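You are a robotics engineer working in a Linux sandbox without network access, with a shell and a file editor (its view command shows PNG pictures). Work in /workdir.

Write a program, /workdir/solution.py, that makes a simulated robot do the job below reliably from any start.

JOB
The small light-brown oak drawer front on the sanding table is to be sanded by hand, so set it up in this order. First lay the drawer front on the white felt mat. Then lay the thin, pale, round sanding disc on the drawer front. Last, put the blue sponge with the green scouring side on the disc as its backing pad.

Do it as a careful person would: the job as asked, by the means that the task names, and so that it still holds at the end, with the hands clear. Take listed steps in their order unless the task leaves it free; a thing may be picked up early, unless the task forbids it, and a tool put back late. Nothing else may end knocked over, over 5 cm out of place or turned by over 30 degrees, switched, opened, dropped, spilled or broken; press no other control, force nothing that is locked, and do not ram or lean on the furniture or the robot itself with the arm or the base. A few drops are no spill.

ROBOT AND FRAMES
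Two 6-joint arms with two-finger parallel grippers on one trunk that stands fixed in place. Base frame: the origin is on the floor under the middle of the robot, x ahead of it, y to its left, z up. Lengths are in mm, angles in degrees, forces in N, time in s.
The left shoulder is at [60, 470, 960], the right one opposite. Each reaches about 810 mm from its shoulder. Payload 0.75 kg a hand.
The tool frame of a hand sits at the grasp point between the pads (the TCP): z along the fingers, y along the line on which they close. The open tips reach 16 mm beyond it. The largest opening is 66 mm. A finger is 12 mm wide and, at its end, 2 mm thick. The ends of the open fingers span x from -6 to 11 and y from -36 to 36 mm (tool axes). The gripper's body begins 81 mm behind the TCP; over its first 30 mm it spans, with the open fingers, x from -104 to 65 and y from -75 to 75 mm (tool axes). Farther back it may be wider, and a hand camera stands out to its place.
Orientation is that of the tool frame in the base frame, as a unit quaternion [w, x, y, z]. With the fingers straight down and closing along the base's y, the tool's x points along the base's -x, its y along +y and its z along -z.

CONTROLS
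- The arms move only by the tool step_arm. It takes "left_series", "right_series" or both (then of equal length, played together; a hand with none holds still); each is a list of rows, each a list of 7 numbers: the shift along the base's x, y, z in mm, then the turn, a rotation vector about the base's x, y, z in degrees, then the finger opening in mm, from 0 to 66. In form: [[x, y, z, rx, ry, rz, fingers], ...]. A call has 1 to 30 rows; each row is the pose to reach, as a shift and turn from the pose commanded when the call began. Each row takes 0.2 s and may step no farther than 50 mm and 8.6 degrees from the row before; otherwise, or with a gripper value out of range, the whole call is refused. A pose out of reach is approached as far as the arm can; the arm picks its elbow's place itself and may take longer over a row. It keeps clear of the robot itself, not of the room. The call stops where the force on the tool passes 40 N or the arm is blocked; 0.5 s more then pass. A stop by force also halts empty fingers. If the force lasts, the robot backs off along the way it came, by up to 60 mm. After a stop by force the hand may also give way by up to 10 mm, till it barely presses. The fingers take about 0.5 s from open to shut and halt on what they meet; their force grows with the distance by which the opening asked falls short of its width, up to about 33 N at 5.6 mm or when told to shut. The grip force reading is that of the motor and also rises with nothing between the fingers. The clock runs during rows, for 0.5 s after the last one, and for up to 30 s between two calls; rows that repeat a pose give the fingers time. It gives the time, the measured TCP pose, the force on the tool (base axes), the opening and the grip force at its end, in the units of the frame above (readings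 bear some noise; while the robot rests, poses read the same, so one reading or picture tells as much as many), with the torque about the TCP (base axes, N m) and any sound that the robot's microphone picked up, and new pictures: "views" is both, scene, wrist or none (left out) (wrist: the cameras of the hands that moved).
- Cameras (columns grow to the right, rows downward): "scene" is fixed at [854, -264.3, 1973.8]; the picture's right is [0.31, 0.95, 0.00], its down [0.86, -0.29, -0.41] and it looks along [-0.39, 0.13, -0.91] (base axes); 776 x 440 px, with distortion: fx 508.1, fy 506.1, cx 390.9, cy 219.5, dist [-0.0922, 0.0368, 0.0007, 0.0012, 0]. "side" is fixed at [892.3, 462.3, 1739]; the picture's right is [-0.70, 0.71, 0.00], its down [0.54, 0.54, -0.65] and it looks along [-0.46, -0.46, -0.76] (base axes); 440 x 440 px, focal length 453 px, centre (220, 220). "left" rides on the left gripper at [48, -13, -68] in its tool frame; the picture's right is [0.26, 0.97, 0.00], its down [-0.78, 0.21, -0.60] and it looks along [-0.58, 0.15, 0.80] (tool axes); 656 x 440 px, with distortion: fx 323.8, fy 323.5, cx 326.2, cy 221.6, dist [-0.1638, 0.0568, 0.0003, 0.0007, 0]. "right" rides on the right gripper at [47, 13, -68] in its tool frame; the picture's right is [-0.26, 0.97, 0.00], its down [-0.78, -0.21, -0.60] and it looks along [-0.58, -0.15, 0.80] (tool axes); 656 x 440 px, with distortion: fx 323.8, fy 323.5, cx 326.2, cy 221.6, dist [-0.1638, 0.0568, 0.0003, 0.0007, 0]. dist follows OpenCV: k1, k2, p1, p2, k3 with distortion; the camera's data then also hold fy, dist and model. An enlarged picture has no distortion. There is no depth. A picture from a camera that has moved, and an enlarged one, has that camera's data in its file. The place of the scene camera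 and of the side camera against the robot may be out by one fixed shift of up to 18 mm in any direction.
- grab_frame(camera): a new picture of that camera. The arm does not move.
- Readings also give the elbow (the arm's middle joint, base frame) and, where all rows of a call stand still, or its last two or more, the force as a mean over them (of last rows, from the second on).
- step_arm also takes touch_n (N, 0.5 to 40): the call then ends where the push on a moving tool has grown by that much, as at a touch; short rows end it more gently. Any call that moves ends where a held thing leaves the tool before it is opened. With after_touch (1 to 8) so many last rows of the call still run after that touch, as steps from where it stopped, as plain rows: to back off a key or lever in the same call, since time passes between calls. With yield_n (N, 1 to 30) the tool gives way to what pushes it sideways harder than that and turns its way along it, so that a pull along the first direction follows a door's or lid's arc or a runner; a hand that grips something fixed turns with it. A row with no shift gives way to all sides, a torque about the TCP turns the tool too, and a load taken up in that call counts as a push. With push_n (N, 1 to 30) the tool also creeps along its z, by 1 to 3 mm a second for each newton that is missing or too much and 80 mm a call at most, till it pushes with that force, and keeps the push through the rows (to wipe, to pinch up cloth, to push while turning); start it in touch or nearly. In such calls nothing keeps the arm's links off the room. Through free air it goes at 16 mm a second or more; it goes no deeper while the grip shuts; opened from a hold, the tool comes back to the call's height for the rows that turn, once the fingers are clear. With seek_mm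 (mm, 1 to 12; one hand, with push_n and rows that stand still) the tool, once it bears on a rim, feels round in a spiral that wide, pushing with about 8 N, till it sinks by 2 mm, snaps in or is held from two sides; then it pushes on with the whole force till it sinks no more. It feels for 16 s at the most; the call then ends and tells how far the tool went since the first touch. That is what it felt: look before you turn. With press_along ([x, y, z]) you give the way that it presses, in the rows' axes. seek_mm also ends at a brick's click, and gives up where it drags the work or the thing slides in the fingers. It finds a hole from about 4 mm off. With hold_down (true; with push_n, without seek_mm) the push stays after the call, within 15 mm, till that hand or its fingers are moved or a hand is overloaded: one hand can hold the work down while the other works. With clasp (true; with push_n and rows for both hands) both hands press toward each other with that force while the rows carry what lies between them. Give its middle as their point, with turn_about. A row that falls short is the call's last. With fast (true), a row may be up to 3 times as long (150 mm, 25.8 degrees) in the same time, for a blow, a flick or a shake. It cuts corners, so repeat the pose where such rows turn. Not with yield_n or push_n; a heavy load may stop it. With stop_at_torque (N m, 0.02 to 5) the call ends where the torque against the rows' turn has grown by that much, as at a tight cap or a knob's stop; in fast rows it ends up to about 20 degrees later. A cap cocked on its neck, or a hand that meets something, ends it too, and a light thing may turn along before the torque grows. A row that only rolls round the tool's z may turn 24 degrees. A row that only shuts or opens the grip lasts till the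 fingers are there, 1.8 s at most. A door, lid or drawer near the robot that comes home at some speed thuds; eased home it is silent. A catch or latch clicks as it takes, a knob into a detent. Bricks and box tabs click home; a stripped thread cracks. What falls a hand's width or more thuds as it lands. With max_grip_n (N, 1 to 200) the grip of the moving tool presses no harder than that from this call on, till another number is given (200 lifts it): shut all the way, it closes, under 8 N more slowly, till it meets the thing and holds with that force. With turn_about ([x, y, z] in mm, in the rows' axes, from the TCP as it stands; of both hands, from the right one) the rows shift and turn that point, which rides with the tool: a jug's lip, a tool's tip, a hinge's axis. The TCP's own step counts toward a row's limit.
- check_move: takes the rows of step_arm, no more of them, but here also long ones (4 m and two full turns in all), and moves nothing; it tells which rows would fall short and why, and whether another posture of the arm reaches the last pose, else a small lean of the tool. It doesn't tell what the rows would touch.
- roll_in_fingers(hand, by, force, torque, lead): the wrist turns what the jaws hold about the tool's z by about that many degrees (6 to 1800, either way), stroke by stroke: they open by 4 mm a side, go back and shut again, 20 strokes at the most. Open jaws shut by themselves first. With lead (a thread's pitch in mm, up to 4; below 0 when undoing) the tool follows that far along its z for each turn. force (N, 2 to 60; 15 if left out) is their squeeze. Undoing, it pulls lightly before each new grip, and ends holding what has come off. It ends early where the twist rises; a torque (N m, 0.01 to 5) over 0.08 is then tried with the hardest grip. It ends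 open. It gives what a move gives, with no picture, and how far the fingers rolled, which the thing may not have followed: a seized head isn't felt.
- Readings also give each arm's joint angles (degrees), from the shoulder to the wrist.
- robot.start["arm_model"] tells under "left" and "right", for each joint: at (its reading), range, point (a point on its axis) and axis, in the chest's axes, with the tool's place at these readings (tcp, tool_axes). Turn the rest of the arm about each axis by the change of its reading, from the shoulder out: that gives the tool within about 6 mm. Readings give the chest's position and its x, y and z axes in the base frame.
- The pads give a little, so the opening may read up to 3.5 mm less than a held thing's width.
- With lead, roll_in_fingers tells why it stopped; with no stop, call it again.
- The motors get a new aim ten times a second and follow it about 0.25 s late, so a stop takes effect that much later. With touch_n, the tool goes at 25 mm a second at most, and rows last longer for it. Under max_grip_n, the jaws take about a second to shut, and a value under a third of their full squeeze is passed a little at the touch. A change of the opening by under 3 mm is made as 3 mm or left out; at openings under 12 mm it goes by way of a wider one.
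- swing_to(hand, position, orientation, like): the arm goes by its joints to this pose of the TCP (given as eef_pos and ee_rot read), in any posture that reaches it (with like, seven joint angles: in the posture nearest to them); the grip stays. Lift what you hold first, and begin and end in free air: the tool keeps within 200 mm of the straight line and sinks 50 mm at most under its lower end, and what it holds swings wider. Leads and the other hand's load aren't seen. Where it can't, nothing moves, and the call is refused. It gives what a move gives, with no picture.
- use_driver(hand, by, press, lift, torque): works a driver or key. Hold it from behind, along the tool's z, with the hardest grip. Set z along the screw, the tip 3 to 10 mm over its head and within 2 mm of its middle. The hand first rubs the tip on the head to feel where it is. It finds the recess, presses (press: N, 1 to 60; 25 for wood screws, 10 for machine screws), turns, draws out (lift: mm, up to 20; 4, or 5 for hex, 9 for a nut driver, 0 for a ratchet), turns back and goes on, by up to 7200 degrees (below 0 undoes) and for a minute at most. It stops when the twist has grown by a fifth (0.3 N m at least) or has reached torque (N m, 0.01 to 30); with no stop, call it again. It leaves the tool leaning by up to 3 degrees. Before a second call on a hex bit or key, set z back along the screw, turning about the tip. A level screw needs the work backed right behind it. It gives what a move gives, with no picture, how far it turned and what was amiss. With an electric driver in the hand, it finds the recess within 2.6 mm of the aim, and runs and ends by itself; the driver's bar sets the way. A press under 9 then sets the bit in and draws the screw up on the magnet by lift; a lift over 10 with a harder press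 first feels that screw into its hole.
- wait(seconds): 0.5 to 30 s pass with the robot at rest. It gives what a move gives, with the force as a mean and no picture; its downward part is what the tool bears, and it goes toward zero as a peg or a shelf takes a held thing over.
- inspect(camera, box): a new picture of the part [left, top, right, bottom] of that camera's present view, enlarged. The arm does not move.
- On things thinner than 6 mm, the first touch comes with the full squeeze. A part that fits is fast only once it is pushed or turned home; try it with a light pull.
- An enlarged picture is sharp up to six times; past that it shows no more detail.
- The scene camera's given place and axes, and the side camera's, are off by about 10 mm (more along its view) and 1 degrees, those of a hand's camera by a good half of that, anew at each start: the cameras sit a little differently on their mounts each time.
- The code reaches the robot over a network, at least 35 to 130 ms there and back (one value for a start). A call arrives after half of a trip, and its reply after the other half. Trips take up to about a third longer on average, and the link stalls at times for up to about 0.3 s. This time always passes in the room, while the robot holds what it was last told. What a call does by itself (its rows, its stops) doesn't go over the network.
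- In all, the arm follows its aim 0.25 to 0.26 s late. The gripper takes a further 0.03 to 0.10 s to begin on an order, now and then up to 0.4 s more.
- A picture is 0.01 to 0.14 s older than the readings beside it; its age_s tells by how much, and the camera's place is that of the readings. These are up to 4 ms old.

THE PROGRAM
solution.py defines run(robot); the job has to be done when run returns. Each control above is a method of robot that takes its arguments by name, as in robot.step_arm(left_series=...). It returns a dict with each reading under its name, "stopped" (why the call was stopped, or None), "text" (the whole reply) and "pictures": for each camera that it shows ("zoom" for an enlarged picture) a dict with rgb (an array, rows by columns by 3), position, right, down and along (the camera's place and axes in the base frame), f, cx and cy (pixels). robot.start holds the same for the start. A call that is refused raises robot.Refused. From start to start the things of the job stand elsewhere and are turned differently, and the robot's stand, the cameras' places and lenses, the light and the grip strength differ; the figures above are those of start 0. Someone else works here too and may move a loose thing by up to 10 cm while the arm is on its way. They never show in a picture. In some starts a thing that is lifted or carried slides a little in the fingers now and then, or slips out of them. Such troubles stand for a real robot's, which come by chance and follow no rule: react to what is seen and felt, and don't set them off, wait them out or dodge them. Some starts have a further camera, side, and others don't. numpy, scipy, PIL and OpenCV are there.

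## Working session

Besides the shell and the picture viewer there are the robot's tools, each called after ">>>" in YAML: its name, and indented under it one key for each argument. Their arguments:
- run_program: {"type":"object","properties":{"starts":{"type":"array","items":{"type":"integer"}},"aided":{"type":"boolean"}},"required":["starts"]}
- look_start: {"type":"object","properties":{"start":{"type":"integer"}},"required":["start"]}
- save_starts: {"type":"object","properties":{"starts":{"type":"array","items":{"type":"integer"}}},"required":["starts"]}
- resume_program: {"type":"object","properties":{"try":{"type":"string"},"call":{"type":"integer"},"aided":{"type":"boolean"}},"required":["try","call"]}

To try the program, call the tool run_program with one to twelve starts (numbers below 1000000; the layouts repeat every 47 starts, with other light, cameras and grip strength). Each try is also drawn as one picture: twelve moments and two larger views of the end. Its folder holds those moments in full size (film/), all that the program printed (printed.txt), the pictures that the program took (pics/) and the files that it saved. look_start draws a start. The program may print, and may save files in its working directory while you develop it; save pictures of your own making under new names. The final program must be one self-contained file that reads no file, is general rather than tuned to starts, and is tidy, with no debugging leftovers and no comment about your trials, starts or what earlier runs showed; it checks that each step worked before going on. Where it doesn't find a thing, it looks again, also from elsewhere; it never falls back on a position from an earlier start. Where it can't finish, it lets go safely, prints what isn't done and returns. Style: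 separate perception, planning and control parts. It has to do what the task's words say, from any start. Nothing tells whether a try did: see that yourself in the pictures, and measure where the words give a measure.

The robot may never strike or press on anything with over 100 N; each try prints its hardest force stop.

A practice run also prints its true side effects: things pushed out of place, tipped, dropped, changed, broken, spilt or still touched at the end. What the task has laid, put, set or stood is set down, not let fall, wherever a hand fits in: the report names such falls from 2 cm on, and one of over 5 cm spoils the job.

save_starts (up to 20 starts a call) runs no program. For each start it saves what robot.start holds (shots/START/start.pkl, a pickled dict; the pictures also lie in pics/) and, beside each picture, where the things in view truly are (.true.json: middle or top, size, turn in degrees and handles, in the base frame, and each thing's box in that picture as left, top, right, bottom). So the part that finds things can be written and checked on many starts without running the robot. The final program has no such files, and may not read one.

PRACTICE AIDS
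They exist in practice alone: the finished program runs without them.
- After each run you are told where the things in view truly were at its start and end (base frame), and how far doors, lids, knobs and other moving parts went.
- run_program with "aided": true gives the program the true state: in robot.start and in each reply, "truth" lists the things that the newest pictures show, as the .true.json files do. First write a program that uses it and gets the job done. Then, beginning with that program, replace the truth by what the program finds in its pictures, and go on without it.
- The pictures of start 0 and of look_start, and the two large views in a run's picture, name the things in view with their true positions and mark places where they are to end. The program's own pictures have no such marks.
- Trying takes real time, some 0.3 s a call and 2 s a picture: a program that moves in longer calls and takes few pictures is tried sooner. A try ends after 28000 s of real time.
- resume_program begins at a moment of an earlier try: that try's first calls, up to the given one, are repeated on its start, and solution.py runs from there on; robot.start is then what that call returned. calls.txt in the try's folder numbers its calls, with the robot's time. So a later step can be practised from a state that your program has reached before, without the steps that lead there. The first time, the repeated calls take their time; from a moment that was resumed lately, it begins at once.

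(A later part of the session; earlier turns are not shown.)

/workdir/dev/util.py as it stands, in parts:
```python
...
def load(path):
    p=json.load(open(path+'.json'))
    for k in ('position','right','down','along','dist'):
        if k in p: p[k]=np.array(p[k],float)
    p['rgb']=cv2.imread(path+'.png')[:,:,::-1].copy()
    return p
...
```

```bash
cd /workdir; cp src/work.py solution.py; cat dev/faults.json; d=$(ls -d runs/*_start9400 | tail -1); echo $d; ls $d; awk '/STEP carry_front/,/STEP pull_disc/' $d/dbg.txt | cut -c1-220
```

```text
{}
runs/046_start9400
calls.txt
dbg.txt
film
film.png
log.pkl
pics
printed.txt
solution.py
STEP carry_front #30 t25.6
  fingers (48,) #31 t28.3 r tip [-165.3 -502.3  191.9] op 47.7 gf 0.0 F [10  0  4] q [  0 -24 101   0 103   0]
  travel #32 t32.3 r tip [  14.4 -350.4  140.8] op 47.7 gf 0.0 F [4 0 7] q [  41   -6  139   52  -58 -123] 
  look #33 True jump [-1.  -0.2  0.5] [ 0.2 -0.1  0.1] res [-0.2  0.1 -0. ] q0 [-0.5 -0.2  0.1  1.7  0.   2.1]
  reach 1 err [-1.2  0.   3.7] #34 t33.9 r tip [  12.9 -349.9   88.7] op 47.7 gf 0.0 F [4 1 8] q [  41    3  142   48  -66 -114]
  look #35 True jump [-0.1 -0.1 -0. ] [-0.  0.  0.] res [-0.3  0.1 -0.1] q0 [-0.5 -0.1  0.1  1.7 -0.   2.2]
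  follow   err [ 1.6 -1.4 -4.3] #36 t37.0 r tip [ -97.2 -184.8   80.7] op 47.7 gf 0.0 F [ -1 -12   4] q [  77   17  123   81  -83 -130]
  reach 2 err [-0.5  0.8 -0.3] #38 t39.3 r tip [ -99.3 -182.5    5.7] op 47.7 gf 0.0 F [-1 -3  5] q [  77   30  123   80  -85 -117]
  confirm #39 None exp [  69.1 -187.6    0. ] 0.00 0.0 true [ 146.5 -236. ] z[ 0. 21.] yaw -1.0 tilt 0
  look #40 False jump [0. 0. 0.] [0. 0. 0.] res [0. 0. 0.] q0 [-0.5 -0.1  0.1  1.7 -0.   2.2]
  sight False front [  79.3 -177.3    0. ] yaw 24.9 0.17 -0.0 true [ 146.5 -236. ] z[ 0. 21.] yaw -1.0 tilt 0
  let_go (48, 66) #41 t40.9 r tip [ -99.  -183.7    5.4] op 47.7 gf 0.0 F [ 1  3 -6] q [  77   30  123   80  -85 -117]
  follow   err [ 0.5 -0.3  0.2] #42 t43.1 r tip [-169.7 -181.1    5.9] op 47.7 gf 0.1 F [ 2  9 -9] q [  89   29  124   91  -90 -117]
PRINT #42 Setback: the front isn't where it was
  follow   err [ 0.5  0.  -1.4] #43 t44.8 r tip [-159.1 -173.2  128.6] op 47.7 gf 0.1 F [-2 -2 -9] q [  90    8  122   89  -90 -142]
  travel #44 t49.4 r tip [-154.9 -502.6  178.2] op 47.7 gf 0.1 F [  2   0 -10] q [  0 -24 102   0 102   0] 
SURVEY #44-49 t49.4
    mat [58.8  2.7  0. ] yaw 0.0 true [ 61.5 -22. ] z[0. 8.] yaw -90.0 tilt 90
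    front [ 144.2 -211.3    0. ] yaw -1.5 true [ 146.5 -236. ] z[ 0. 21.] yaw -1.0 tilt 0
    disc [164.8 175.2   0. ] yaw -90.0 true [166.5 150. ] z[0. 2.] yaw -77.0 tilt 0
    sponge [104.1 321.8   0. ] yaw -62.0 true [105.5 296. ] z[32.] yaw None tilt None
  travel #50 t52.4 r tip [  17.8 -228.   136.2] op 47.7 gf 0.0 F [-18 -14 -11] q [36 24 53 -3 99 35] 
  fingers (66,) #51 t53.8 r tip [  18.8 -227.2  136.2] op 65.7 gf 0.0 F [-8 -6 -2] q [36 24 53 -3 99 36]
  look #52 True jump [-14.3   1.8  10.4] [-1.2  0.7  2.3] res [ 0. -0.  0.] q0 [-0.7 -0.5 -0.   1.4  0.4  1.8]
STEP drag_front #52 t53.8
  fingers (42,) #53 t55.8 r tip [   4.7 -225.2  146.6] op 41.7 gf 0.0 F [-8 -6 -3] q [35 23 52 -1 99 37]
  travel #54 t57.1 r tip [  93.1 -273.4  120.4] op 41.7 gf 0.1 F [24 14  9] q [ 30  21  64 -12  76  32] 
  look #55 True jump [ 0.3 -0.3 -0.5] [-0.3  0.4  0.2] res [ 0.  -0.1 -0.2] q0 [-0.8 -0.4 -0.2  1.9  0.5  1.8]
  reach 1 err [-0.7 -1.7  1.7] #56 t58.8 r tip [ 141.8 -279.    67.7] op 41.7 gf 0.2 F [-22 -10  -5] q [ 27  29  61 -12  69  30]
  look #57 True jump [-0.2  0.1 -0.3] [-0.1  0.1 -0. ] res [-0.2  0.1 -0.1] q0 [-0.7 -0.2 -0.   2.   0.3  1.9]
  confirm #58 front [ 144.2 -211.5    0. ] yaw -1.5 exp [ 144.2 -211.3    0. ] 0.93 38.0 true [ 146.5 -236. ] z[ 0. 21.] yaw -1.0 tilt 0
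  reach 1 err [ 0.9 -0.9  1.1] #59 t60.3 r tip [ 143.3 -278.2   31.1] op 41.7 gf 0.0 F [5 2 8] q [ 27  30  67 -13  62  32]
  follow C err [1.1 0.6 3. ] #60 t61.7 r tip [ 144.4 -277.6   19. ] op 41.7 gf 0.1 F [ 8  5 12] q [ 27  31  69 -13  59  33]
  let_go (0,) #61 t63.0 r tip [ 144.4 -276.9   19.2] op 17.7 gf 32.8 F [3 3 0] q [ 27  31  69 -13  59  33]
  confirm #62 front [ 144.3 -211.1    0. ] yaw -1.4 exp [ 144.2 -211.3    0. ] 0.92 37.0 true [ 146.5 -236. ] z[ 0. 21.] yaw -1.0 tilt 0
  follow C err [ 2.4 -3.  -1.1] #63 t66.2 r tip [  68.4 -252.2   19. ] op 17.7 gf 33.6 F [21 12  3] q [ 34  20  86 -17  55  42]
  let_go (42, 66) #64 t67.5 r tip [  67.8 -251.6   18.7] op 41.7 gf 0.1 F [1 2 0] q [ 34  20  86 -16  55  42]
  follow   err [-0.4 -0.1 -5.7] #65 t69.2 r tip [  68.  -252.4   53.3] op 41.7 gf 0.2 F [ -1   0 -11] q [ 34  19  81 -15  61  40]
  follow   err [-0.7 -1.  -0.5] #66 t70.5 r tip [  67.3 -253.4  129.5] op 41.7 gf 0.0 F [-16 -10 -10] q [ 34  18  67 -14  75  36]
  travel #67 t72.1 r tip [-164.2 -502.1  191.1] op 41.7 gf 0.0 F [12  0  9] q [  0 -24 101   0 102   0] 
SURVEY #67-72 t72.1
    mat [58.8  2.8  0. ] yaw -0.0 true [ 61.5 -22. ] z[0. 8.] yaw -90.0 tilt 90
    front [  67.7 -186.4    0. ] yaw -1.3 true [  70.5 -211. ] z[ 0. 21.] yaw -1.0 tilt 0
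    disc [164.8 175.1   0. ] yaw -90.0 true [166.5 150. ] z[0. 2.] yaw -77.0 tilt 0
    sponge [104.1 321.8   0. ] yaw -62.0 true [105.5 296. ] z[32.] yaw None tilt None
STEP carry_front #72 t72.1
  fingers (48,) #73 t74.8 r tip [-165.4 -502.2  190.9] op 47.7 gf 0.1 F [12  0  8] q [  0 -24 101   0 103   0]
  travel #74 t78.8 r tip [  12.8 -349.6  141.1] op 47.7 gf 0.1 F [4 1 8] q [  41   -6  139   53  -59 -124] 
  look #75 True jump [-1.5 -0.2  0.6] [ 0.1 -0.2 -0.1] res [-0.3 -0.  -0. ] q0 [-0.5 -0.2  0.2  1.8  0.1  2.1]
  reach 1 err [-0.5  0.3  3.2] #76 t80.3 r tip [  12.2 -348.6   88.2] op 47.7 gf 0.0 F [3 2 8] q [  42    4  142   48  -66 -114]
  look #77 True jump [ 0.1  0.2 -0.2] [ 0.  -0.1  0.1] res [-0.2  0.2 -0.4] q0 [-0.5 -0.1  0.   1.7  0.1  2.2]
  follow   err [ 0.1 -0.3 -1.8] #78 t83.5 r tip [-100.2 -182.8   83.2] op 47.7 gf 0.0 F [ -1 -13   4] q [  78   16  123   82  -83 -131]
  reach 1 err [0.  1.4 0.3] #79 t84.9 r tip [-100.3 -181.2    6.3] op 47.7 gf 0.0 F [ -1 -12   6] q [  78   29  123   80  -85 -118]
  confirm #80 front [  67.7 -186.5    0. ] yaw -1.3 exp [  67.7 -186.4    0. ] 1.00 44.0 true [  70.5 -211. ] z[ 0. 21.] yaw -1.0 tilt 0
  reach 1 err [-0.8 -0.6 -1. ] #81 t86.9 r tip [ -38.1 -184.6    5. ] op 47.7 gf 0.1 F [ -7 -12   6] q [  68   31  119   72  -79 -118]
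  fingers (0,) #82 t88.4 r tip [ -36.9 -183.9    4.6] op 16.8 gf 32.9 F [ -5 -10   7] q [  68   31  119   72  -79 -119]
  confirm #83 front [  71.2 -187.2    0. ] yaw -1.7 exp [  67.7 -186.4    0. ] 0.78 25.0 true [  69.5 -212. ] z[-7. 38.] yaw -1.0 tilt 5
  reach 2 err [-0.1 -0.3 -2. ] #85 t91.3 r tip [ -37.4 -184.2   27.5] op 16.5 gf 33.2 F [  0   0 -16] q [  68   27  119   73  -78 -122]
  confirm #86 mat [58.8  2.8  0. ] yaw 0.0 exp [58.8  2.8  0. ] 1.00 44.0 true [ 61.5 -22. ] z[0. 8.] yaw -90.0 tilt 90
  follow   err [-1.4 -1.1 -9. ] #87 t92.9 r tip [ -41.7 -122.9   19.2] op 16.5 gf 33.1 F [ -5 -16   1] q [  71   35  106   77  -78 -129]
  confirm #88 mat [58.8  2.6  0. ] yaw -0.0 exp [58.8  2.8  0. ] 0.64 22.0 true [ 61.5 -22. ] z[0. 8.] yaw -90.0 tilt 90
  follow   err [ 1.  -2.2 -0.8] #89 t94.7 r tip [-43.  -62.3  23.6] op 16.5 gf 33.1 F [ -5 -19   1] q [  74   41   90   80  -78 -138]
  confirm #90 mat [58.8  2.5  0. ] yaw -0.0 exp [58.8  2.8  0. ] 0.41 14.0 true [ 61.5 -22. ] z[0. 8.] yaw -90.0 tilt 90
  follow   err [-1.7 -1.3 -3. ] #91 t96.3 r tip [-47.9   1.5  26.5] op 16.5 gf 32.9 F [ -4 -24   0] q [  76   50   71   83  -78 -148]
  confirm #92 front [61.8  1.  18.5] yaw -0.3 exp [57.1  1.8 18.5] 0.77 24.0 true [ 58.5 -24. ] z[15. 61.] yaw 0.0 tilt 5
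  reach 3 err [-0.  -1.5  1. ] #95 t99.5 r tip [-50.9   1.1  30.5] op 16.5 gf 32.5 F [1 5 0] q [  77   50   72   82  -78 -147]
  follow C err [0.6 1.1 0.8] #96 t101.4 r tip [-50.3   2.2  11. ] op 16.8 gf 33.1 F [ -6 -23   5] q [  76   52   71   82  -79 -146]
  let_go (48, 66) #97 t102.6 r tip [-50.4   1.4  10.1] op 47.7 gf 0.0 F [ 2  9 -2] q [  77   52   71   82  -79 -146]
  follow   err [ 4.2 -2.8 -9.5] #98 t104.9 r tip [-117.1   -1.     1.5] op 47.7 gf 0.0 F [  6  23 -10] q [  84   51   76   86  -85 -145]
  follow   err [-0.1 -0.2 -7.5] #99 t106.5 r tip [-117.2   -1.2  122.5] op 48.0 gf 1.1 F [ -2  -2 -12] q [  84   38   74   88  -84 -160]
  travel #100 t111.0 r tip [-165.5 -502.7  191.8] op 47.7 gf 0.0 F [13  1  8] q [  0 -24 101   0 103   0] 
  confirm #106 front [ 61.  -52.9   5.5] yaw 17.6 exp [ 61.  -53.1   5.5] 1.00 44.0 true [ 64.5 -77. ] z[ 6. 27.] yaw 18.0 tilt 0
SURVEY #100-108 t111.0
    mat [58.8  2.8  0. ] yaw -0.0 true [ 38.5 -28. ] z[-1.  7.] yaw -88.0 tilt 90
    front [ 61.  -52.9   5.5] yaw 17.6 true [ 64.5 -77. ] z[ 6. 27.] yaw 18.0 tilt 0
    disc [164.8 175.2   0. ] yaw -90.0 true [166.5 150. ] z[0. 2.] yaw -77.0 tilt 0
    sponge [104.1 321.8   0. ] yaw -62.0 true [105.5 296. ] z[32.] yaw None tilt None
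STEP carry_front #108 t111.0
  fingers (48,) #109 t113.9 r tip [-166.2 -503.   191.6] op 47.7 gf 0.0 F [10  0  7] q [  0 -24 101   0 103   0]
  travel #110 t117.7 r tip [  10.9 -250.6  141.8] op 47.7 gf 0.0 F [2 0 8] q [  45   -2  134   37  -50 -116] 
  look #111 True jump [-0.2  0.   0.2] [ 0. -0.  0.] res [-0.1  0.3  0.1] q0 [-0.5 -0.  -0.1  1.7  0.1  2.2]
  reach 1 err [-0.2 -1.5  3.7] #112 t119.3 r tip [  10.6 -251.1   88.7] op 47.7 gf 0.0 F [4 3 8] q [  45    7  137   33  -59 -109]
  look #113 True jump [-0.1  0.   0. ] [ 0. -0.  0.] res [-0.1  0.1 -0. ] q0 [-0.5 -0.  -0.1  1.7  0.1  2.2]
  follow   err [-0.5 -1.8 -2.7] #114 t122.2 r tip [ -99.7 -105.4   82.3] op 47.7 gf 0.0 F [ -2 -14   4] q [  76   18  120   66  -70 -128]
  reach 1 err [-0.5  2.1  0.6] #115 t123.7 r tip [ -99.7 -101.5   12.1] op 47.7 gf 0.0 F [ -4 -13   6] q [  76   30  120   62  -75 -116]
  confirm #116 front [ 61.  -52.9   5.5] yaw 17.6 exp [ 61.  -52.9   5.5] 1.00 44.0 true [ 64.5 -77. ] z[ 6. 27.] yaw 18.0 tilt 0
  reach 1 err [-0.7  0.1  0.2] #117 t125.7 r tip [-39.8 -84.5  11.7] op 47.7 gf 0.0 F [ -6 -13   6] q [  68   33  112   56  -69 -118]
  fingers (0,) #118 t131.8 r tip [-38.9 -84.1   6.9] op 19.5 gf 33.5 F [-4 -9  4] q [  68   34  112   56  -68 -119]
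  follow C err [-0.   0.  -4.5] #119 t132.8 r tip [-38.9 -84.1   7. ] op 19.5 gf 32.9 F [  6  15 -13] q [  68   33  112   56  -68 -120]
  let_go (48, 66) #120 t134.0 r tip [-38.8 -84.4   6.9] op 47.4 gf 0.1 F [-2 -2 -1] q [  68   33  112   57  -68 -120]
  follow   err [ 0.4  0.7 -1.7] #121 t136.3 r tip [-106.2 -105.     5.3] op 47.4 gf 0.2 F [  5  13 -11] q [  77   29  121   64  -75 -117]
PRINT #121 Setback: the fingers haven't got the drawer front alone
  follow   err [-0.5 -2.2 -0.9] #122 t137.9 r tip [-98.3 -99.4 129.1] op 47.4 gf 0.1 F [ 0 -2 -9] q [  78   10  119   70  -66 -141]
  travel #123 t142.0 r tip [-155.4 -502.1  178.2] op 47.4 gf 0.0 F [ 2  2 -9] q [  0 -24 102   0 103   0] 
  confirm #129 front [ 61.7 -52.9   5.5] yaw 17.4 exp [ 61.8 -53.1   5.5] 1.00 44.0 true [ 65.5 -77. ] z[ 6. 27.] yaw 18.0 tilt 0
SURVEY #123-131 t142.0
    mat [58.8  2.8  0. ] yaw -0.0 true [ 39.5 -28. ] z[-1.  7.] yaw -88.0 tilt 90
    front [ 61.7 -52.9   5.5] yaw 17.4 true [ 65.5 -77. ] z[ 6. 27.] yaw 18.0 tilt 0
    disc [164.8 175.2   0. ] yaw -90.0 true [166.5 150. ] z[0. 2.] yaw -77.0 tilt 0
    sponge [104.1 321.8   0. ] yaw -62.0 true [105.5 296. ] z[32.] yaw None tilt None
  travel #132 t145.7 r tip [ -48.8 -154.1  136.3] op 47.4 gf 0.1 F [-15 -18 -11] q [ 48  24  52  -4 100  47] 
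  fingers (66,) #133 t147.1 r tip [ -48.5 -153.2  136.6] op 65.4 gf 0.0 F [-10 -12  -6] q [ 48  24  53  -4 100  47]
  look #134 True jump [-14.7   1.6   9.8] [-1.   0.9  2.3] res [0. 0. 0.] q0 [-0.6 -0.5 -0.1  1.4  0.4  1.9]
STEP carry_front #134 t147.1
  fingers (48,) #135 t149.0 r tip [ -63.1 -151.1  146.3] op 47.4 gf 0.1 F [-14 -18 -11] q [ 48  23  52  -2 100  49]
  travel #136 t152.8 r tip [  13.2 -246.6  127.1] op 47.4 gf 0.2 F [12 10 -4] q [  45    0  134   37  -49 -116] 
  look #137 True jump [-0.3 -3.1  0.2] [-0.2  0.1  0.2] res [-0.1  0.1  0. ] q0 [-0.4 -0.4  0.4  1.7 -0.   2.2]
  reach 1 err [-1.1 -0.5  4.4] #138 t154.3 r tip [  10.4 -249.9   89.4] op 47.4 gf 0.0 F [3 2 9] q [  45    6  137   33  -59 -109]
  look #139 True jump [ 0.1  0.2 -0.2] [0. 0. 0.] res [-0.1  0.2 -0.2] q0 [-0.4 -0.4  0.3  1.7  0.   2.2]
  follow   err [ 1.6 -2.3 -5.1] #140 t157.2 r tip [ -97.  -105.6   79.9] op 47.4 gf 0.0 F [ -2 -13   4] q [  76   18  121   66  -70 -128]
  reach 2 err [ 0.2 -0.2 -0.2] #142 t159.5 r tip [ -98.4 -103.5   11.3] op 47.4 gf 0.0 F [ 1  8 -4] q [  76   29  120   63  -75 -117]
  confirm #143 front [ 61.8 -52.9   5.5] yaw 17.5 exp [ 61.7 -52.9   5.5] 1.00 44.0 true [ 65.5 -77. ] z[ 6. 27.] yaw 18.0 tilt 0
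  reach 1 err [ 0.4  0.8 -0.3] #144 t161.5 r tip [-38.1 -83.6  11.2] op 47.4 gf 0.0 F [ -7 -13   6] q [  68   33  112   56  -69 -119]
  fingers (0,) #145 t167.6 r tip [-37.3 -82.9   8. ] op 19.5 gf 33.0 F [-5 -7  4] q [  68   33  112   57  -68 -119]
  follow C err [-0.  -0.  -3.7] #146 t168.4 r tip [-37.4 -82.9   8. ] op 19.5 gf 33.3 F [  3  13 -10] q [  68   33  112   57  -68 -119]
  let_go (48, 66) #147 t169.7 r tip [-37.3 -83.    8.2] op 47.7 gf 0.0 F [ 0 -2  0] q [  68   33  112   57  -68 -119]
  follow   err [ 0.6  0.4 -2.5] #148 t171.9 r tip [-104.5 -103.7    5.5] op 47.7 gf 0.1 F [ 4 13 -9] q [  77   29  121   64  -75 -117]
PRINT #148 Setback: the fingers haven't got the drawer front alone
  follow   err [-0.7 -0.9  0.5] #149 t173.6 r tip [-97.2 -97.  130.5] op 47.7 gf 0.0 F [ -2  -2 -10] q [  78   10  118   70  -66 -141]
  travel #150 t177.7 r tip [-155.  -502.6  177.9] op 47.7 gf 0.0 F [  1   1 -10] q [  0 -24 102   0 103   0] 
  confirm #156 front [ 62.8 -53.3   5.5] yaw 16.9 exp [ 62.8 -53.6   5.5] 1.00 44.0 true [ 66.5 -78. ] z[ 6. 27.] yaw 17.0 tilt 0
SURVEY #150-158 t177.7
    mat [58.8  2.8  0. ] yaw -0.0 true [ 40.5 -28. ] z[-1.  7.] yaw -89.0 tilt 90
    front [ 62.8 -53.3   5.5] yaw 16.9 true [ 66.5 -78. ] z[ 6. 27.] yaw 17.0 tilt 0
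    disc [164.8 175.2   0. ] yaw -90.0 true [166.5 150. ] z[0. 2.] yaw -77.0 tilt 0
    sponge [104.1 321.8   0. ] yaw -62.0 true [105.5 296. ] z[32.] yaw None tilt None
  travel #159 t181.2 r tip [ -49.2 -154.4  135.8] op 47.7 gf 0.1 F [-15 -17 -10] q [ 48  24  53  -3 100  47] 
  fingers (66,) #160 t182.7 r tip [ -47.8 -152.3  136.7] op 65.7 gf 0.0 F [-15 -18 -13] q [ 48  24  52  -4 100  47]
  look #161 False jump [0. 0. 0.] [0. 0. 0.] res [0. 0. 0.] q0 [0. 0. 0. 0. 0. 0.]
  travel #162 t184.0 r tip [ -21.  -178.9  136.5] op 65.7 gf 0.1 F [-8 -6 -2] q [ 44  24  52  -4 100  43] 
  fingers (66,) #163 t185.4 r tip [ -20.3 -179.   136.5] op 65.7 gf 0.1 F [-6 -4 -1] q [ 44  24  52  -4 100  43]
  look #164 True jump [-14.4   1.5   9.9] [-1.1  0.6  2.3] res [0. 0. 0.] q0 [-0.6 -0.6 -0.1  1.3  0.3  1.8]
STEP carry_front #164 t185.4
  fingers (48,) #165 t187.2 r tip [ -33.5 -176.1  145.8] op 47.7 gf 0.1 F [4 4 6] q [43 24 52 -2 99 45]
  travel #166 t191.0 r tip [  14.4 -247.   127.3] op 47.7 gf 0.1 F [12 11 -4] q [  45    0  134   37  -50 -116] 
  look #167 True jump [-0.1 -2.9 -0.2] [-0.4  0.1  0.2] res [-0.2  0.1  0. ] q0 [-0.4 -0.4  0.3  1.6  0.   2.2]
  reach 1 err [-0.  -0.1  3.1] #168 t192.7 r tip [  12.4 -249.    88.1] op 47.7 gf 0.1 F [3 2 8] q [  46    7  137   34  -58 -109]
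  look #169 True jump [ 0.   0.1 -0.1] [ 0. -0.  0.] res [-0.1  0.2 -0.1] q0 [-0.4 -0.3  0.2  1.6  0.   2.2]
  follow   err [ 0.5 -1.5 -1.8] #170 t195.9 r tip [ -97.4 -103.8   83.2] op 47.7 gf 0.1 F [ -2 -12   5] q [  77   18  119   67  -71 -129]
  reach 1 err [ 0.  -0.4 -0.4] #171 t197.3 r tip [ -97.9 -102.6   11.1] op 47.7 gf 0.1 F [ -4 -13   8] q [  77   30  120   63  -75 -117]
  confirm #172 front [ 62.9 -53.3   5.5] yaw 16.9 exp [ 62.8 -53.3   5.5] 1.00 44.0 true [ 66.5 -78. ] z[ 6. 27.] yaw 17.0 tilt 0
  reach 1 err [-0.4 -0.8 -0.7] #173 t199.3 r tip [-38.  -84.7  10.8] op 47.7 gf 0.1 F [ -7 -13   6] q [  69   33  112   57  -69 -119]
  fingers (0,) #174 t205.4 r tip [-37.  -83.2   7.8] op 19.5 gf 32.6 F [-2 -5  3] q [  68   34  111   57  -69 -119]
  follow C err [ 0.2  0.3 -3.4] #175 t206.3 r tip [-36.8 -82.9   7.9] op 19.5 gf 33.3 F [  4  12 -10] q [  68   34  111   57  -68 -120]
  let_go (48, 66) #176 t207.5 r tip [-37.  -83.1   7.7] op 47.7 gf 0.0 F [-1 -1 -1] q [  68   33  111   57  -68 -120]
  follow   err [ 0.9  0.2 -2.8] #177 t209.7 r tip [-103.7 -103.8    5.2] op 47.7 gf 0.1 F [  4  14 -11] q [  77   30  121   64  -75 -117]
PRINT #177 Setback: the fingers haven't got the drawer front alone
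  follow   err [-0.7 -1.5  2. ] #178 t211.4 r tip [-96.3 -97.9 132. ] op 47.7 gf 0.0 F [ 0 -2 -9] q [  78   10  118   70  -66 -142]
  travel #179 t215.5 r tip [-155.1 -502.5  177.8] op 47.7 gf 0.0 F [ 1  2 -9] q [  0 -24 102   0 102   0] 
  confirm #185 front [ 63.7 -53.7   5.5] yaw 16.4 exp [ 63.7 -53.9   5.5] 1.00 44.0 true [ 66.5 -78. ] z[ 6. 27.] yaw 17.0 tilt 0
SURVEY #179-187 t215.5
    mat [58.8  2.8  0. ] yaw -0.0 true [ 40.5 -28. ] z[-1.  7.] yaw -89.0 tilt 90
    front [ 63.7 -53.7   5.5] yaw 16.4 true [ 66.5 -78. ] z[ 6. 27.] yaw 17.0 tilt 0
    disc [164.8 175.2   0. ] yaw -90.0 true [166.5 150. ] z[0. 2.] yaw -77.0 tilt 0
    sponge [104.1 321.8   0. ] yaw -62.0 true [105.5 296. ] z[32.] yaw None tilt None
  travel #188 t219.1 r tip [ -48.9 -154.6  136. ] op 47.7 gf 0.0 F [-16 -17 -11] q [ 48  24  53  -4 100  47] 
  fingers (66,) #189 t220.5 r tip [ -47.7 -153.1  136.6] op 65.7 gf 0.0 F [-16 -19 -11] q [ 48  24  52  -4 100  47]
  look #190 True jump [-14.7   1.4   9.6] [-0.9  1.   2.3] res [0. 0. 0.] q0 [-0.6 -0.5 -0.   1.4  0.4  1.9]
STEP carry_front #190 t220.5
  fingers (48,) #191 t222.4 r tip [ -62.4 -151.4  146.4] op 47.7 gf 0.0 F [ -9 -11  -4] q [ 48  24  52  -3 100  49]
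  travel #192 t226.1 r tip [  14.3 -245.1  128. ] op 47.7 gf 0.1 F [11 11 -4] q [  46    0  134   39  -51 -117] 
  look #193 True jump [ 0.1 -3.1  0.2] [-0.2  0.2  0.3] res [-0.2  0.1  0.1] q0 [-0.4 -0.3  0.2  1.7  0.1  2.2]
  reach 1 err [-1.4  0.2  3.5] #194 t227.7 r tip [  11.6 -248.2   88.5] op 47.7 gf 0.2 F [4 2 8] q [  46    7  136   35  -59 -110]
  look #195 True jump [-0.2 -0.1  0. ] [ 0. -0. -0.] res [-0.3 -0.  -0.1] q0 [-0.4 -0.3  0.2  1.7  0.   2.2]
  follow   err [ 2.9 -1.  -2.5] #196 t230.7 r tip [ -94.5 -102.1   82.5] op 47.7 gf 0.0 F [ -2 -14   4] q [  76   19  119   67  -70 -129]
  reach 2 err [-0.6 -0.1 -1.3] #198 t233.0 r tip [ -98.  -101.2   10.2] op 47.7 gf 0.0 F [2 5 6] q [  77   30  119   64  -75 -117]
  confirm #199 front [ 63.8 -53.7   5.5] yaw 16.4 exp [ 63.7 -53.7   5.5] 1.00 44.0 true [ 66.5 -78. ] z[ 6. 27.] yaw 17.0 tilt 0
  reach 1 err [-0.6 -0.1 -2.4] #200 t235.0 r tip [-37.6 -83.4   9.1] op 47.7 gf 0.0 F [ -6 -13   6] q [  69   34  111   58  -69 -120]
  fingers (0,) #201 t241.0 r tip [-36.1 -81.8   7.3] op 19.5 gf 32.8 F [-3 -7  4] q [  68   34  111   57  -69 -120]
  follow C err [-0.   0.1 -3.6] #202 t241.9 r tip [-36.1 -81.7   7.2] op 19.5 gf 33.0 F [  3  11 -10] q [  68   34  111   57  -69 -120]
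  let_go (48, 66) #203 t243.1 r tip [-36.  -82.8   6.6] op 47.7 gf 0.1 F [ 0 -2  0] q [  68   34  111   58  -69 -120]
  follow   err [ 2.9 -0.7 -3.2] #204 t245.3 r tip [-101.2 -102.9    4.1] op 47.4 gf 0.2 F [  7  14 -12] q [  77   30  120   65  -75 -118]
PRINT #204 Setback: the fingers haven't got the drawer front alone
  follow   err [-2.4 -0.2 -3.8] #205 t247.0 r tip [-95.5 -95.4 126.2] op 48.0 gf 1.4 F [  0  -2 -13] q [  78   11  117   71  -66 -142]
  travel #206 t251.1 r tip [-155.2 -502.6  178. ] op 47.7 gf 0.0 F [  2   0 -10] q [  0 -24 102   0 103   0] 
  confirm #212 mat [36.  -3.8  0. ] yaw 0.6 exp [58.8  2.8  0. ] 0.19 -0.0 true [ 38.5 -28. ] z[-1.  7.] yaw -89.0 tilt 90
SURVEY #206-214 t251.1
    mat [36.  -3.8  0. ] yaw 0.6 true [ 38.5 -28. ] z[-1.  7.] yaw -89.0 tilt 90
    front [ 76.5 -81.7   0. ] yaw 24.7 true [  79.5 -106. ] z[-1. 32.] yaw 25.0 tilt 3
    disc [164.8 175.2   0. ] yaw -90.0 true [166.5 150. ] z[0. 2.] yaw -77.0 tilt 0
    sponge [104.1 321.8   0. ] yaw -62.0 true [105.5 296. ] z[32.] yaw None tilt None
  travel #215 t254.8 r tip [ -38.  -164.5  135.9] op 47.7 gf 0.1 F [-16 -17 -12] q [ 46  24  53  -4 100  45] 
  fingers (66,) #216 t256.2 r tip [ -37.6 -163.8  136.3] op 65.7 gf 0.0 F [-16 -17 -10] q [ 46  24  53  -4 100  46]
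  look #217 True jump [-14.6   1.6   9.9] [-1.1  0.7  2.3] res [0. 0. 0.] q0 [-0.6 -0.6 -0.1  1.3  0.3  1.9]
STEP carry_front #217 t256.2
  fingers (48,) #218 t258.1 r tip [ -51.4 -161.1  146.2] op 47.7 gf 0.0 F [-4 -3 -1] q [ 46  23  53  -2 100  47]
  travel #219 t261.7 r tip [  33.  -288.4  128. ] op 47.7 gf 0.0 F [14  8 -4] q [ 29  -3 138   7 -44 -95] 
  look #220 True jump [-0.  -2.6  0.1] [-0.4  0.1  0.4] res [-0.1  0.1  0. ] q0 [-0.4 -0.3  0.4  1.7 -0.1  2.1]
  reach 1 err [-0.1  0.8  4.4] #221 t263.2 r tip [  31.  -289.9   89.4] op 47.7 gf 0.0 F [3 2 9] q [ 30   4 141   7 -55 -94]
  look #222 True jump [ 0.2  0.1 -0.2] [ 0.  -0.1  0.1] res [-0.1  0.1 -0.4] q0 [-0.4 -0.3  0.3  1.7 -0.   2.2]
  follow   err [ 2.  -3.4 -0.1] #223 t265.9 r tip [ -74.1 -155.5   84.9] op 47.7 gf 0.1 F [ -3 -13   5] q [  67   10  134   49  -64 -117]
  reach 1 err [-0.   2.7  0.6] #224 t267.4 r tip [ -76.1 -149.3    6.6] op 47.7 gf 0.0 F [ -5 -10   8] q [  67   25  134   43  -75 -104]
  confirm #225 front [ 76.5 -81.7   0. ] yaw 24.8 exp [ 76.5 -81.7   0. ] 0.75 22.0 true [  79.5 -106. ] z[-1. 32.] yaw 25.0 tilt 3
  reach 1 err [-0.6 -0.7 -1.7] #226 t269.4 r tip [ -19.4 -126.4    4.3] op 47.7 gf 0.0 F [ -8 -11   5] q [  60   29  123   39  -68 -106]
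  fingers (0,) #227 t270.9 r tip [ -18.4 -124.4   10. ] op 16.8 gf 33.3 F [-7 -8 10] q [  60   29  123   39  -68 -107]
  confirm #228 front [ 83.  -78.7   0. ] yaw 24.5 exp [ 76.5 -81.7   0. ] 0.70 22.0 true [  79.5 -106. ] z[-3. 47.] yaw 25.0 tilt 5
  reach 3 err [0.8 0.2 1.5] #231 t274.9 r tip [ -18.1 -125.5   31. ] op 16.8 gf 33.4 F [ -2  -2 -18] q [  60   25  123   39  -65 -109]
  confirm #232 mat [34.7 -3.6  0. ] yaw 1.8 exp [36.  -3.8  0. ] 0.50 22.0 true [ 37.5 -28. ] z[0. 8.] yaw -88.0 tilt 90
  follow   err [ 1.  -2.6 -6.6] #233 t276.5 r tip [-38.  -67.2  23.7] op 16.8 gf 33.3 F [ -5 -17   2] q [  71   35  104   66  -69 -127]
  confirm #234 mat [38.8  1.2  0. ] yaw -3.8 exp [36.  -3.8  0. ] 0.36 10.0 true [ 41.5 -23. ] z[-1. 10.] yaw -94.0 tilt 91
  follow   err [-0.6 -1.9 -3.4] #235 t278.1 r tip [-60.6  -5.7  26.1] op 16.8 gf 33.5 F [ -3 -22   1] q [  78   49   74   84  -80 -147]
  confirm #236 front [50.  -8.4 17.1] yaw -1.2 exp [44.4 -7.  17.1] 0.78 25.0 true [ 47.5 -33. ] z[13. 59.] yaw -1.0 tilt 4
  reach 3 err [-0.1 -0.2 -3. ] #239 t280.9 r tip [-65.7  -3.6  26.4] op 16.8 gf 33.1 F [ -4 -21   1] q [  78   49   75   83  -80 -146]
  follow C err [0.4 1.4 3.9] #240 t282.6 r tip [-65.3  -2.2  14.4] op 16.8 gf 32.3 F [ -4 -24   2] q [  78   50   74   83  -80 -145]
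  let_go (48, 66) #241 t283.8 r tip [-65.3  -2.2  14.9] op 47.7 gf 0.1 F [-1 -3  1] q [  78   51   74   83  -80 -146]
  follow   err [ 0.2 -1.6 -8.4] #242 t286.1 r tip [-136.1   -4.     5.9] op 47.7 gf 0.1 F [  3  22 -10] q [  86   50   78   88  -87 -144]
  follow   err [-0.2 -1.1  0.9] #243 t287.7 r tip [-136.3   -5.1  130.9] op 47.7 gf 0.0 F [-1 -3 -8] q [  86   37   75   89  -86 -160]
  travel #244 t292.2 r tip [-164.6 -502.6  192. ] op 47.7 gf 0.1 F [13  0  8] q [  0 -24 101   0 103   0] 
  confirm #249 front [41.4 -3.2  5.5] yaw -0.1 exp [43.2 -2.9  5.5] 1.00 44.0 true [ 43.5 -28. ] z[ 5. 27.] yaw 0.0 tilt 0
SURVEY #244-251 t292.2
    mat [36.  -3.8  0. ] yaw 0.6 true [ 42.5 -23. ] z[-1.  7.] yaw -95.0 tilt 90
    front [41.4 -3.2  5.5] yaw -0.1 true [ 43.5 -28. ] z[ 5. 27.] yaw 0.0 tilt 0
    disc [164.8 175.2   0. ] yaw -90.0 true [166.5 150. ] z[0. 2.] yaw -77.0 tilt 0
    sponge [104.1 321.8   0. ] yaw -62.0 true [105.5 296. ] z[32.] yaw None tilt None
  travel #252 t295.6 l tip [ 32.3 182.5 136. ] op 66.0 gf 0.1 F [-18  12 -10] q [33 24 53 -3 99 32] 
  fingers (66,) #253 t296.8 l tip [ 32.8 181.  135.4] op 66.0 gf 0.1 F [-17  13 -10] q [33 24 53 -3 99 32]
  look #254 True jump [-12.8   0.4  10.7] [-0.3 -2.   1.7] res [-0.1 -0.  -0. ] q0 [ 1.1 -0.9 -0.3 -1.5 -0.2 -1. ]
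STEP pull_disc #254 t296.8
```

```bash
cd /workdir; sed -n 1,30p src/p1.py; cat > solution.py <<'E'
import numpy as np
def run(robot):
    z=0
    def go(dz):
        r=robot.step_arm(right_series=[[0,0,dz,0,0,0,0]]*3)
        return np.round(r['right_eef_pos'],1).tolist(),np.round(r['right_ft_force']).tolist(),np.round(r['right_joint angles'],1).tolist(),r['stopped']
    for dz in (0,-4,-4,-4,-4,16,4,4,4,4,4,-20):
        z+=dz; print(z,*go(dz))
    s=robot.start
    r=robot.swing_to(hand='right',position=(np.array(s['right_eef_pos'])+[0,0,50]).tolist(),orientation=list(s['right_ee_rot']),like=list(s['right_joint angles']))
    print('swing to',np.array(s['right_eef_pos'])+[0,0,50],r['right_eef_pos'],r['right_joint angles'])
    print(*go(0))
E
```

```text
"""Sets up a drawer front for hand sanding: front on the mat, disc on the front, sponge on the disc.

All places are in the table frame (mm): x inward from the table's front edge, y to the left of
the seam between its two perforated panels, z up from its top. Its axes are those of the base.
The holes of the table top serve every camera as a calibration target.
"""
from contextlib import suppress
from dataclasses import dataclass, replace
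from functools import cache
from itertools import product

import cv2
import numpy as np
from scipy.ndimage import map_coordinates
from scipy.optimize import least_squares
from scipy.spatial import cKDTree
from scipy.spatial.transform import Rotation


# ======================================================================================
# Geometry
# ======================================================================================

UP = np.array([0.0, 0.0, 1.0])

STACK = ("mat", "front", "disc", "sponge")
SIZES = {"mat": (172, 152, 8), "front": (300, 150, 21), "disc": (125, 125, 2), "sponge": (94, 65, 32)}
RIM_WIDTH, RIM_HEIGHT = 18, 5
MAT_GIVE = 2.5      # how far the front sinks into the felt
```

>>> resume_program:
  try: "040_start9400"
  call: 75

```text
start 9400: the program ran to its end; ended at 93 s after 14 calls; force stops 1, the hardest at 40 N; side effects: drawer front is still touched; picture: runs/047_start9400/film.png
truly, at the start (base frame, mm): oak drawer front middle [552.0, -208.0, 930.0], turned 8.0 degrees; clean filter mat middle [510.0, 35.0, 924.0], turned -90.0 degrees; new P240 sanding disc middle [615.0, 207.0, 921.0], turned -77.0 degrees; sponge middle [554.0, 353.0, 936.0]; emergency stop middle [688.0, -791.0, 870.0], slid to 0.0 (shut 0.0, open 6.0); zone selector middle [670.0, -826.0, 859.0], turned to 0.0 degrees (shut 0.0, open 90.0); vacuum selector middle [628.0, -887.0, 855.0], turned to 0.0 degrees (shut 0.0, open 60.0); yellow reset button middle [650.0, -859.0, 853.0], slid to -0.0 (shut 0.0, open 4.0); red stop button middle [610.0, -918.0, 849.0], slid to -0.0 (shut 0.0, open 4.0)
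truly, at the end (base frame, mm): oak drawer front middle [504.0, 31.0, 947.0], turned 0.0 degrees; clean filter mat middle [509.0, 35.0, 924.0], turned -90.0 degrees; new P240 sanding disc middle [615.0, 207.0, 921.0], turned -77.0 degrees; sponge middle [554.0, 353.0, 936.0]; fan filter louvre middle [304.0, -11.0, 599.0], turned to -0.0 degrees (shut 0.0, open 80.0)
truly, parts that move: emergency stop slides from 0 (shut) to 6 (open) mm: 0 at the start, 0 to 0 on the way, 0 at the end; zone selector turns from 0 (shut) to 90 (open) degrees: 0 at the start, 0 to 0 on the way, 0 at the end; vacuum selector turns from 0 (shut) to 60 (open) degrees: 0 at the start, 0 to 0 on the way, 0 at the end; yellow reset button slides from 0 (shut) to 4 (open) mm: -0 at the start, -0 to -0 on the way, -0 at the end; red stop button slides from 0 (shut) to 4 (open) mm: -0 at the start, -0 to -0 on the way, -0 at the end; fan filter louvre turns from 0 (shut) to 80 (open) degrees: -0 at the start, -0 to -0 on the way, -0 at the end
0 [377.2, 45.5, 944.0] [-1.0, -2.0, -2.0] [77.1, 51.1, 0.0, 71.1, 81.9, -78.4, -150.0] None
-4 [377.0, 45.3, 941.1] [-2.0, -7.0, 0.0] [77.1, 51.4, 0.0, 71.2, 81.9, -78.4, -149.7] None
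-8 [377.2, 45.3, 937.2] [-2.0, -8.0, 2.0] [77.1, 51.7, 0.0, 71.2, 81.9, -78.4, -149.3] None
-12 [377.1, 45.9, 936.6] [-3.0, -12.0, 3.0] [77.0, 51.9, 0.0, 71.1, 81.6, -78.4, -149.3] None
-16 [377.2, 46.2, 936.1] [-2.0, -5.0, 5.0] [77.0, 52.1, 0.0, 71.1, 81.1, -78.5, -149.0] None
0 [377.1, 46.1, 936.0] [4.0, 18.0, -7.0] [77.1, 52.1, 0.0, 71.2, 81.1, -78.5, -149.1] None
4 [377.0, 46.1, 936.1] [2.0, 10.0, -10.0] [77.1, 52.1, 0.0, 71.2, 81.2, -78.5, -149.3] None
8 [377.0, 45.9, 936.3] [5.0, 24.0, -12.0] [77.1, 52.0, 0.0, 71.2, 81.3, -78.5, -149.5] None
12 [376.9, 45.7, 936.8] [2.0, 13.0, -12.0] [77.1, 51.8, 0.0, 71.3, 81.6, -78.3, -150.1] None
16 [377.0, 45.6, 937.7] [2.0, 13.0, -13.0] [77.1, 51.6, 0.0, 71.3, 81.8, -78.2, -150.7] None
20 [377.0, 45.7, 938.8] [2.0, 15.0, -14.0] [77.1, 51.4, 0.0, 71.3, 82.0, -78.1, -151.5] None
0 [377.3, 45.6, 938.8] [-0.0, -1.0, -2.0] [77.0, 51.4, 0.0, 71.3, 82.1, -78.1, -150.0] None
swing to [377.2  45.6 994.5] [377.2, 44.0, 946.6] [77.1, 49.9, 0.0, 71.3, 84.2, -77.4, -155.7]
[377.2, 44.0, 946.8] [4.0, 15.0, -16.0] [77.1, 49.8, 0.0, 71.3, 84.3, -77.3, -155.8] None
```

```bash
cd /workdir; cp src/work.py solution.py; cat $(ls -d runs/*_start9400 | tail -1)/printed.txt; cat dev/mv.py dev/leads.py | head -80
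```

```text
0 [377.2, 45.5, 944.0] [-1.0, -2.0, -2.0] [77.1, 51.1, 0.0, 71.1, 81.9, -78.4, -150.0] None
-4 [377.0, 45.3, 941.1] [-2.0, -7.0, 0.0] [77.1, 51.4, 0.0, 71.2, 81.9, -78.4, -149.7] None
-8 [377.2, 45.3, 937.2] [-2.0, -8.0, 2.0] [77.1, 51.7, 0.0, 71.2, 81.9, -78.4, -149.3] None
-12 [377.1, 45.9, 936.6] [-3.0, -12.0, 3.0] [77.0, 51.9, 0.0, 71.1, 81.6, -78.4, -149.3] None
-16 [377.2, 46.2, 936.1] [-2.0, -5.0, 5.0] [77.0, 52.1, 0.0, 71.1, 81.1, -78.5, -149.0] None
0 [377.1, 46.1, 936.0] [4.0, 18.0, -7.0] [77.1, 52.1, 0.0, 71.2, 81.1, -78.5, -149.1] None
4 [377.0, 46.1, 936.1] [2.0, 10.0, -10.0] [77.1, 52.1, 0.0, 71.2, 81.2, -78.5, -149.3] None
8 [377.0, 45.9, 936.3] [5.0, 24.0, -12.0] [77.1, 52.0, 0.0, 71.2, 81.3, -78.5, -149.5] None
12 [376.9, 45.7, 936.8] [2.0, 13.0, -12.0] [77.1, 51.8, 0.0, 71.3, 81.6, -78.3, -150.1] None
16 [377.0, 45.6, 937.7] [2.0, 13.0, -13.0] [77.1, 51.6, 0.0, 71.3, 81.8, -78.2, -150.7] None
20 [377.0, 45.7, 938.8] [2.0, 15.0, -14.0] [77.1, 51.4, 0.0, 71.3, 82.0, -78.1, -151.5] None
0 [377.3, 45.6, 938.8] [-0.0, -1.0, -2.0] [77.0, 51.4, 0.0, 71.3, 82.1, -78.1, -150.0] None
swing to [377.2  45.6 994.5] [377.2, 44.0, 946.6] [77.1, 49.9, 0.0, 71.3, 84.2, -77.4, -155.7]
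[377.2, 44.0, 946.8] [4.0, 15.0, -16.0] [77.1, 49.8, 0.0, 71.3, 84.3, -77.3, -155.8] None
from g import *
import glob
np.set_printoptions(precision=2,suppress=True,linewidth=200,formatter={'float':lambda x:f'{x:5.2f}'})
run=glob.glob('/workdir/runs/'+sys.argv[1]+'*')[0]; L=pickle.load(open(run+'/log.pkl','rb')); a,b=map(int,sys.argv[2:4])
prev=None; calls={c[0]:c for c in L['calls']}
for side,n,d,c,err,q,lead in L['moves']:
    if a<=n<=b:
        print(n,len(calls[n][2][side+'_series']),'err',err,'dq',q-prev[0] if prev else '','dcmd',q+lead-prev[0]-prev[1] if prev else '','lead',lead)
    prev=(q,lead)
import sys; sys.path.insert(0,"/workdir/src")
import sys,glob,pickle,numpy as np,re
np.set_printoptions(precision=1,suppress=True,linewidth=200)
A=[]
for d in sorted(sum([glob.glob(f'/workdir/runs/{a}_start*') for a in sys.argv[1:]],[])):
    try: L=pickle.load(open(d+'/log.pkl','rb'))
    except: continue
    for side,n,depth,contact,err,q,lead in L['moves']:
        if not contact: A.append((d.split('/')[-1],n,q,lead,err))
X=np.array([a[3] for a in A]); print(len(X))
for p in (0,0.2,1,5,50,95,99,99.8,100): print(p,np.percentile(X,p,axis=0))
for a in A:
    if abs(a[3]).max()>6: print(a[0],a[1],a[2].round(),a[3],a[4])
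```

```bash
cd /workdir; cat > dev/rel.py <<'E'
import glob,re,sys,pickle,numpy as np
sys.path.insert(0,'/workdir/src')
np.set_printoptions(precision=1,suppress=True,linewidth=200)
S={}
num=lambda s:[float(x) for x in s.split()]
for d in sorted(sum([glob.glob(f'/workdir/runs/{a}_start*') for a in sys.argv[1:]],[])):
    try: T=open(d+'/dbg.txt').read().split('\n')
    except: continue
    step=None; prev=''
    for l in T:
        if l.startswith('STEP'): step=l.split()[1]; k=0; c=0
        m=re.match(r'  follow (C| ) err \[(.*?)\].*tip \[(.*?)\]',l)
        if m and step:
            if m[1]=='C': c+=1; S.setdefault((step,'contact',c),[]).append((num(m[2])[2],num(m[3])[2],d[14:]))
            elif 'let_go' in prev: k+=1; S.setdefault((step,'out',k),[]).append((num(m[2])[2],num(m[3])[2],d[14:]))
        if l.startswith('SURVEY'): step=None
        prev=l
for k,v in sorted(S.items()):
    e=np.array([x[0] for x in v]); z=np.array([x[1] for x in v])
    print(k,len(v),'err',np.percentile(e,[0,5,50,95,100]),'z',np.percentile(z,[0,5,50,95,100]),v[e.argmin()][2],v[e.argmax()][2])
E
python dev/rel.py '03[0-8]' 046; python - <<'E'
import glob,pickle,sys
sys.path.insert(0,'/workdir/src')
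for f in sorted(glob.glob('/workdir/runs/*/log.pkl')):
    try: L=pickle.load(open(f,'rb'))
    except Exception as e: continue
    for c in L.get('calls',[]):
        if c[3].get('stopped'): print(f[14:-8],c[0],c[1],c[3]['stopped'][:230])
E
```

```text
('carry_disc', 'contact', 1) 42 err [-3.3 -2.1 -0.2  1.4  3.2] z [66.  67.2 69.1 70.7 72.5] 036_start40 037_start132
('carry_disc', 'out', 1) 44 err [-9.1 -4.8 -2.6  4.6 13.2] z [34.7 35.2 37.  62.1 84.6] 038_start8 036_start37
('carry_disc', 'out', 2) 40 err [-7.8 -7.5 -3.6  1.  12.6] z [27.3 28.2 33.4 39.6 62.7] 037_start89 038_start21
('carry_front', 'contact', 1) 48 err [-4.5 -3.5  3.   5.3  6.3] z [ 7.   7.9 13.5 16.  17.1] 046_start9400 033_start965
('carry_front', 'out', 1) 52 err [-9.5 -8.6 -4.4 -0.2  3.2] z [ 1.5  4.7  8.6 13.3 14. ] 046_start9400 034_start1423
('drag_front', 'contact', 1) 46 err [-0.1  1.9  2.5  3.   4.5] z [13.9 16.  16.6 19.4 21.5] 038_start8 037_start38
('drag_front', 'contact', 2) 43 err [-1.9 -1.8 -1.3 -0.   1.7] z [16.2 16.3 17.3 19.2 20.5] 037_start40 034_start1418
('drag_front', 'out', 1) 46 err [-6.9 -5.9 -2.9  1.1  1.9] z [47.9 51.2 54.3 58.4 61.6] 034_start1423 034_start1418
('pull_disc', 'contact', 1) 23 err [6.3 6.4 7.6 8.2 8.8] z [2.1 2.5 3.9 4.7 5.4] 037_start40 046_start9400
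('pull_disc', 'contact', 2) 23 err [7.6 7.6 8.3 9.  9. ] z [2.4 2.6 4.9 5.5 5.5] 037_start103 038_start13
('push_disc', 'contact', 1) 1 err [2.9 2.9 2.9 2.9 2.9] z [4.1 4.1 4.1 4.1 4.1] 036_start37 036_start37
('push_disc', 'contact', 2) 1 err [3.4 3.4 3.4 3.4 3.4] z [4.7 4.7 4.7 4.7 4.7] 036_start37 036_start37
('put_sponge', 'contact', 1) 43 err [-3.5 -3.1 -0.5  1.3  6.9] z [34.6 35.  38.1 42.8 45.9] 034_start1423 034_start1416
('put_sponge', 'out', 1) 43 err [-12.6 -12.3  -7.9   4.8   5.8] z [69.  72.5 76.7 85.  86.3] 036_start40 033_start479
('rake_disc', 'contact', 1) 32 err [7.1 7.2 7.8 9.6 9.7] z [1.6 2.  3.5 5.8 6.1] 034_start1415 033_start489
('rake_disc', 'contact', 2) 32 err [ 7.3  7.5  8.   9.4 13.2] z [2.  2.2 3.3 5.5 9.7] 034_start1415 036_start38
('rake_disc', 'contact', 3) 3 err [7.  7.3 9.6 9.6 9.6] z [3.2 3.5 6.1 6.2 6.2] 033_start479 036_start38
('rake_disc', 'contact', 4) 3 err [7.7 7.8 9.1 9.8 9.9] z [4.2 4.3 5.3 6.3 6.4] 036_start40 036_start38
('rake_disc', 'contact', 5) 3 err [7.  7.1 7.9 9.7 9.9] z [3.3 3.4 4.5 6.3 6.5] 033_start479 036_start40
('rake_disc', 'contact', 6) 3 err [7.5 7.5 7.9 8.6 8.7] z [4.  4.  4.1 5.1 5.2] 036_start40 036_start38Traceback (most recent call last):
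  File "<stdin>", line 6, in <module>
AttributeError: 'list' object has no attribute 'get'
```

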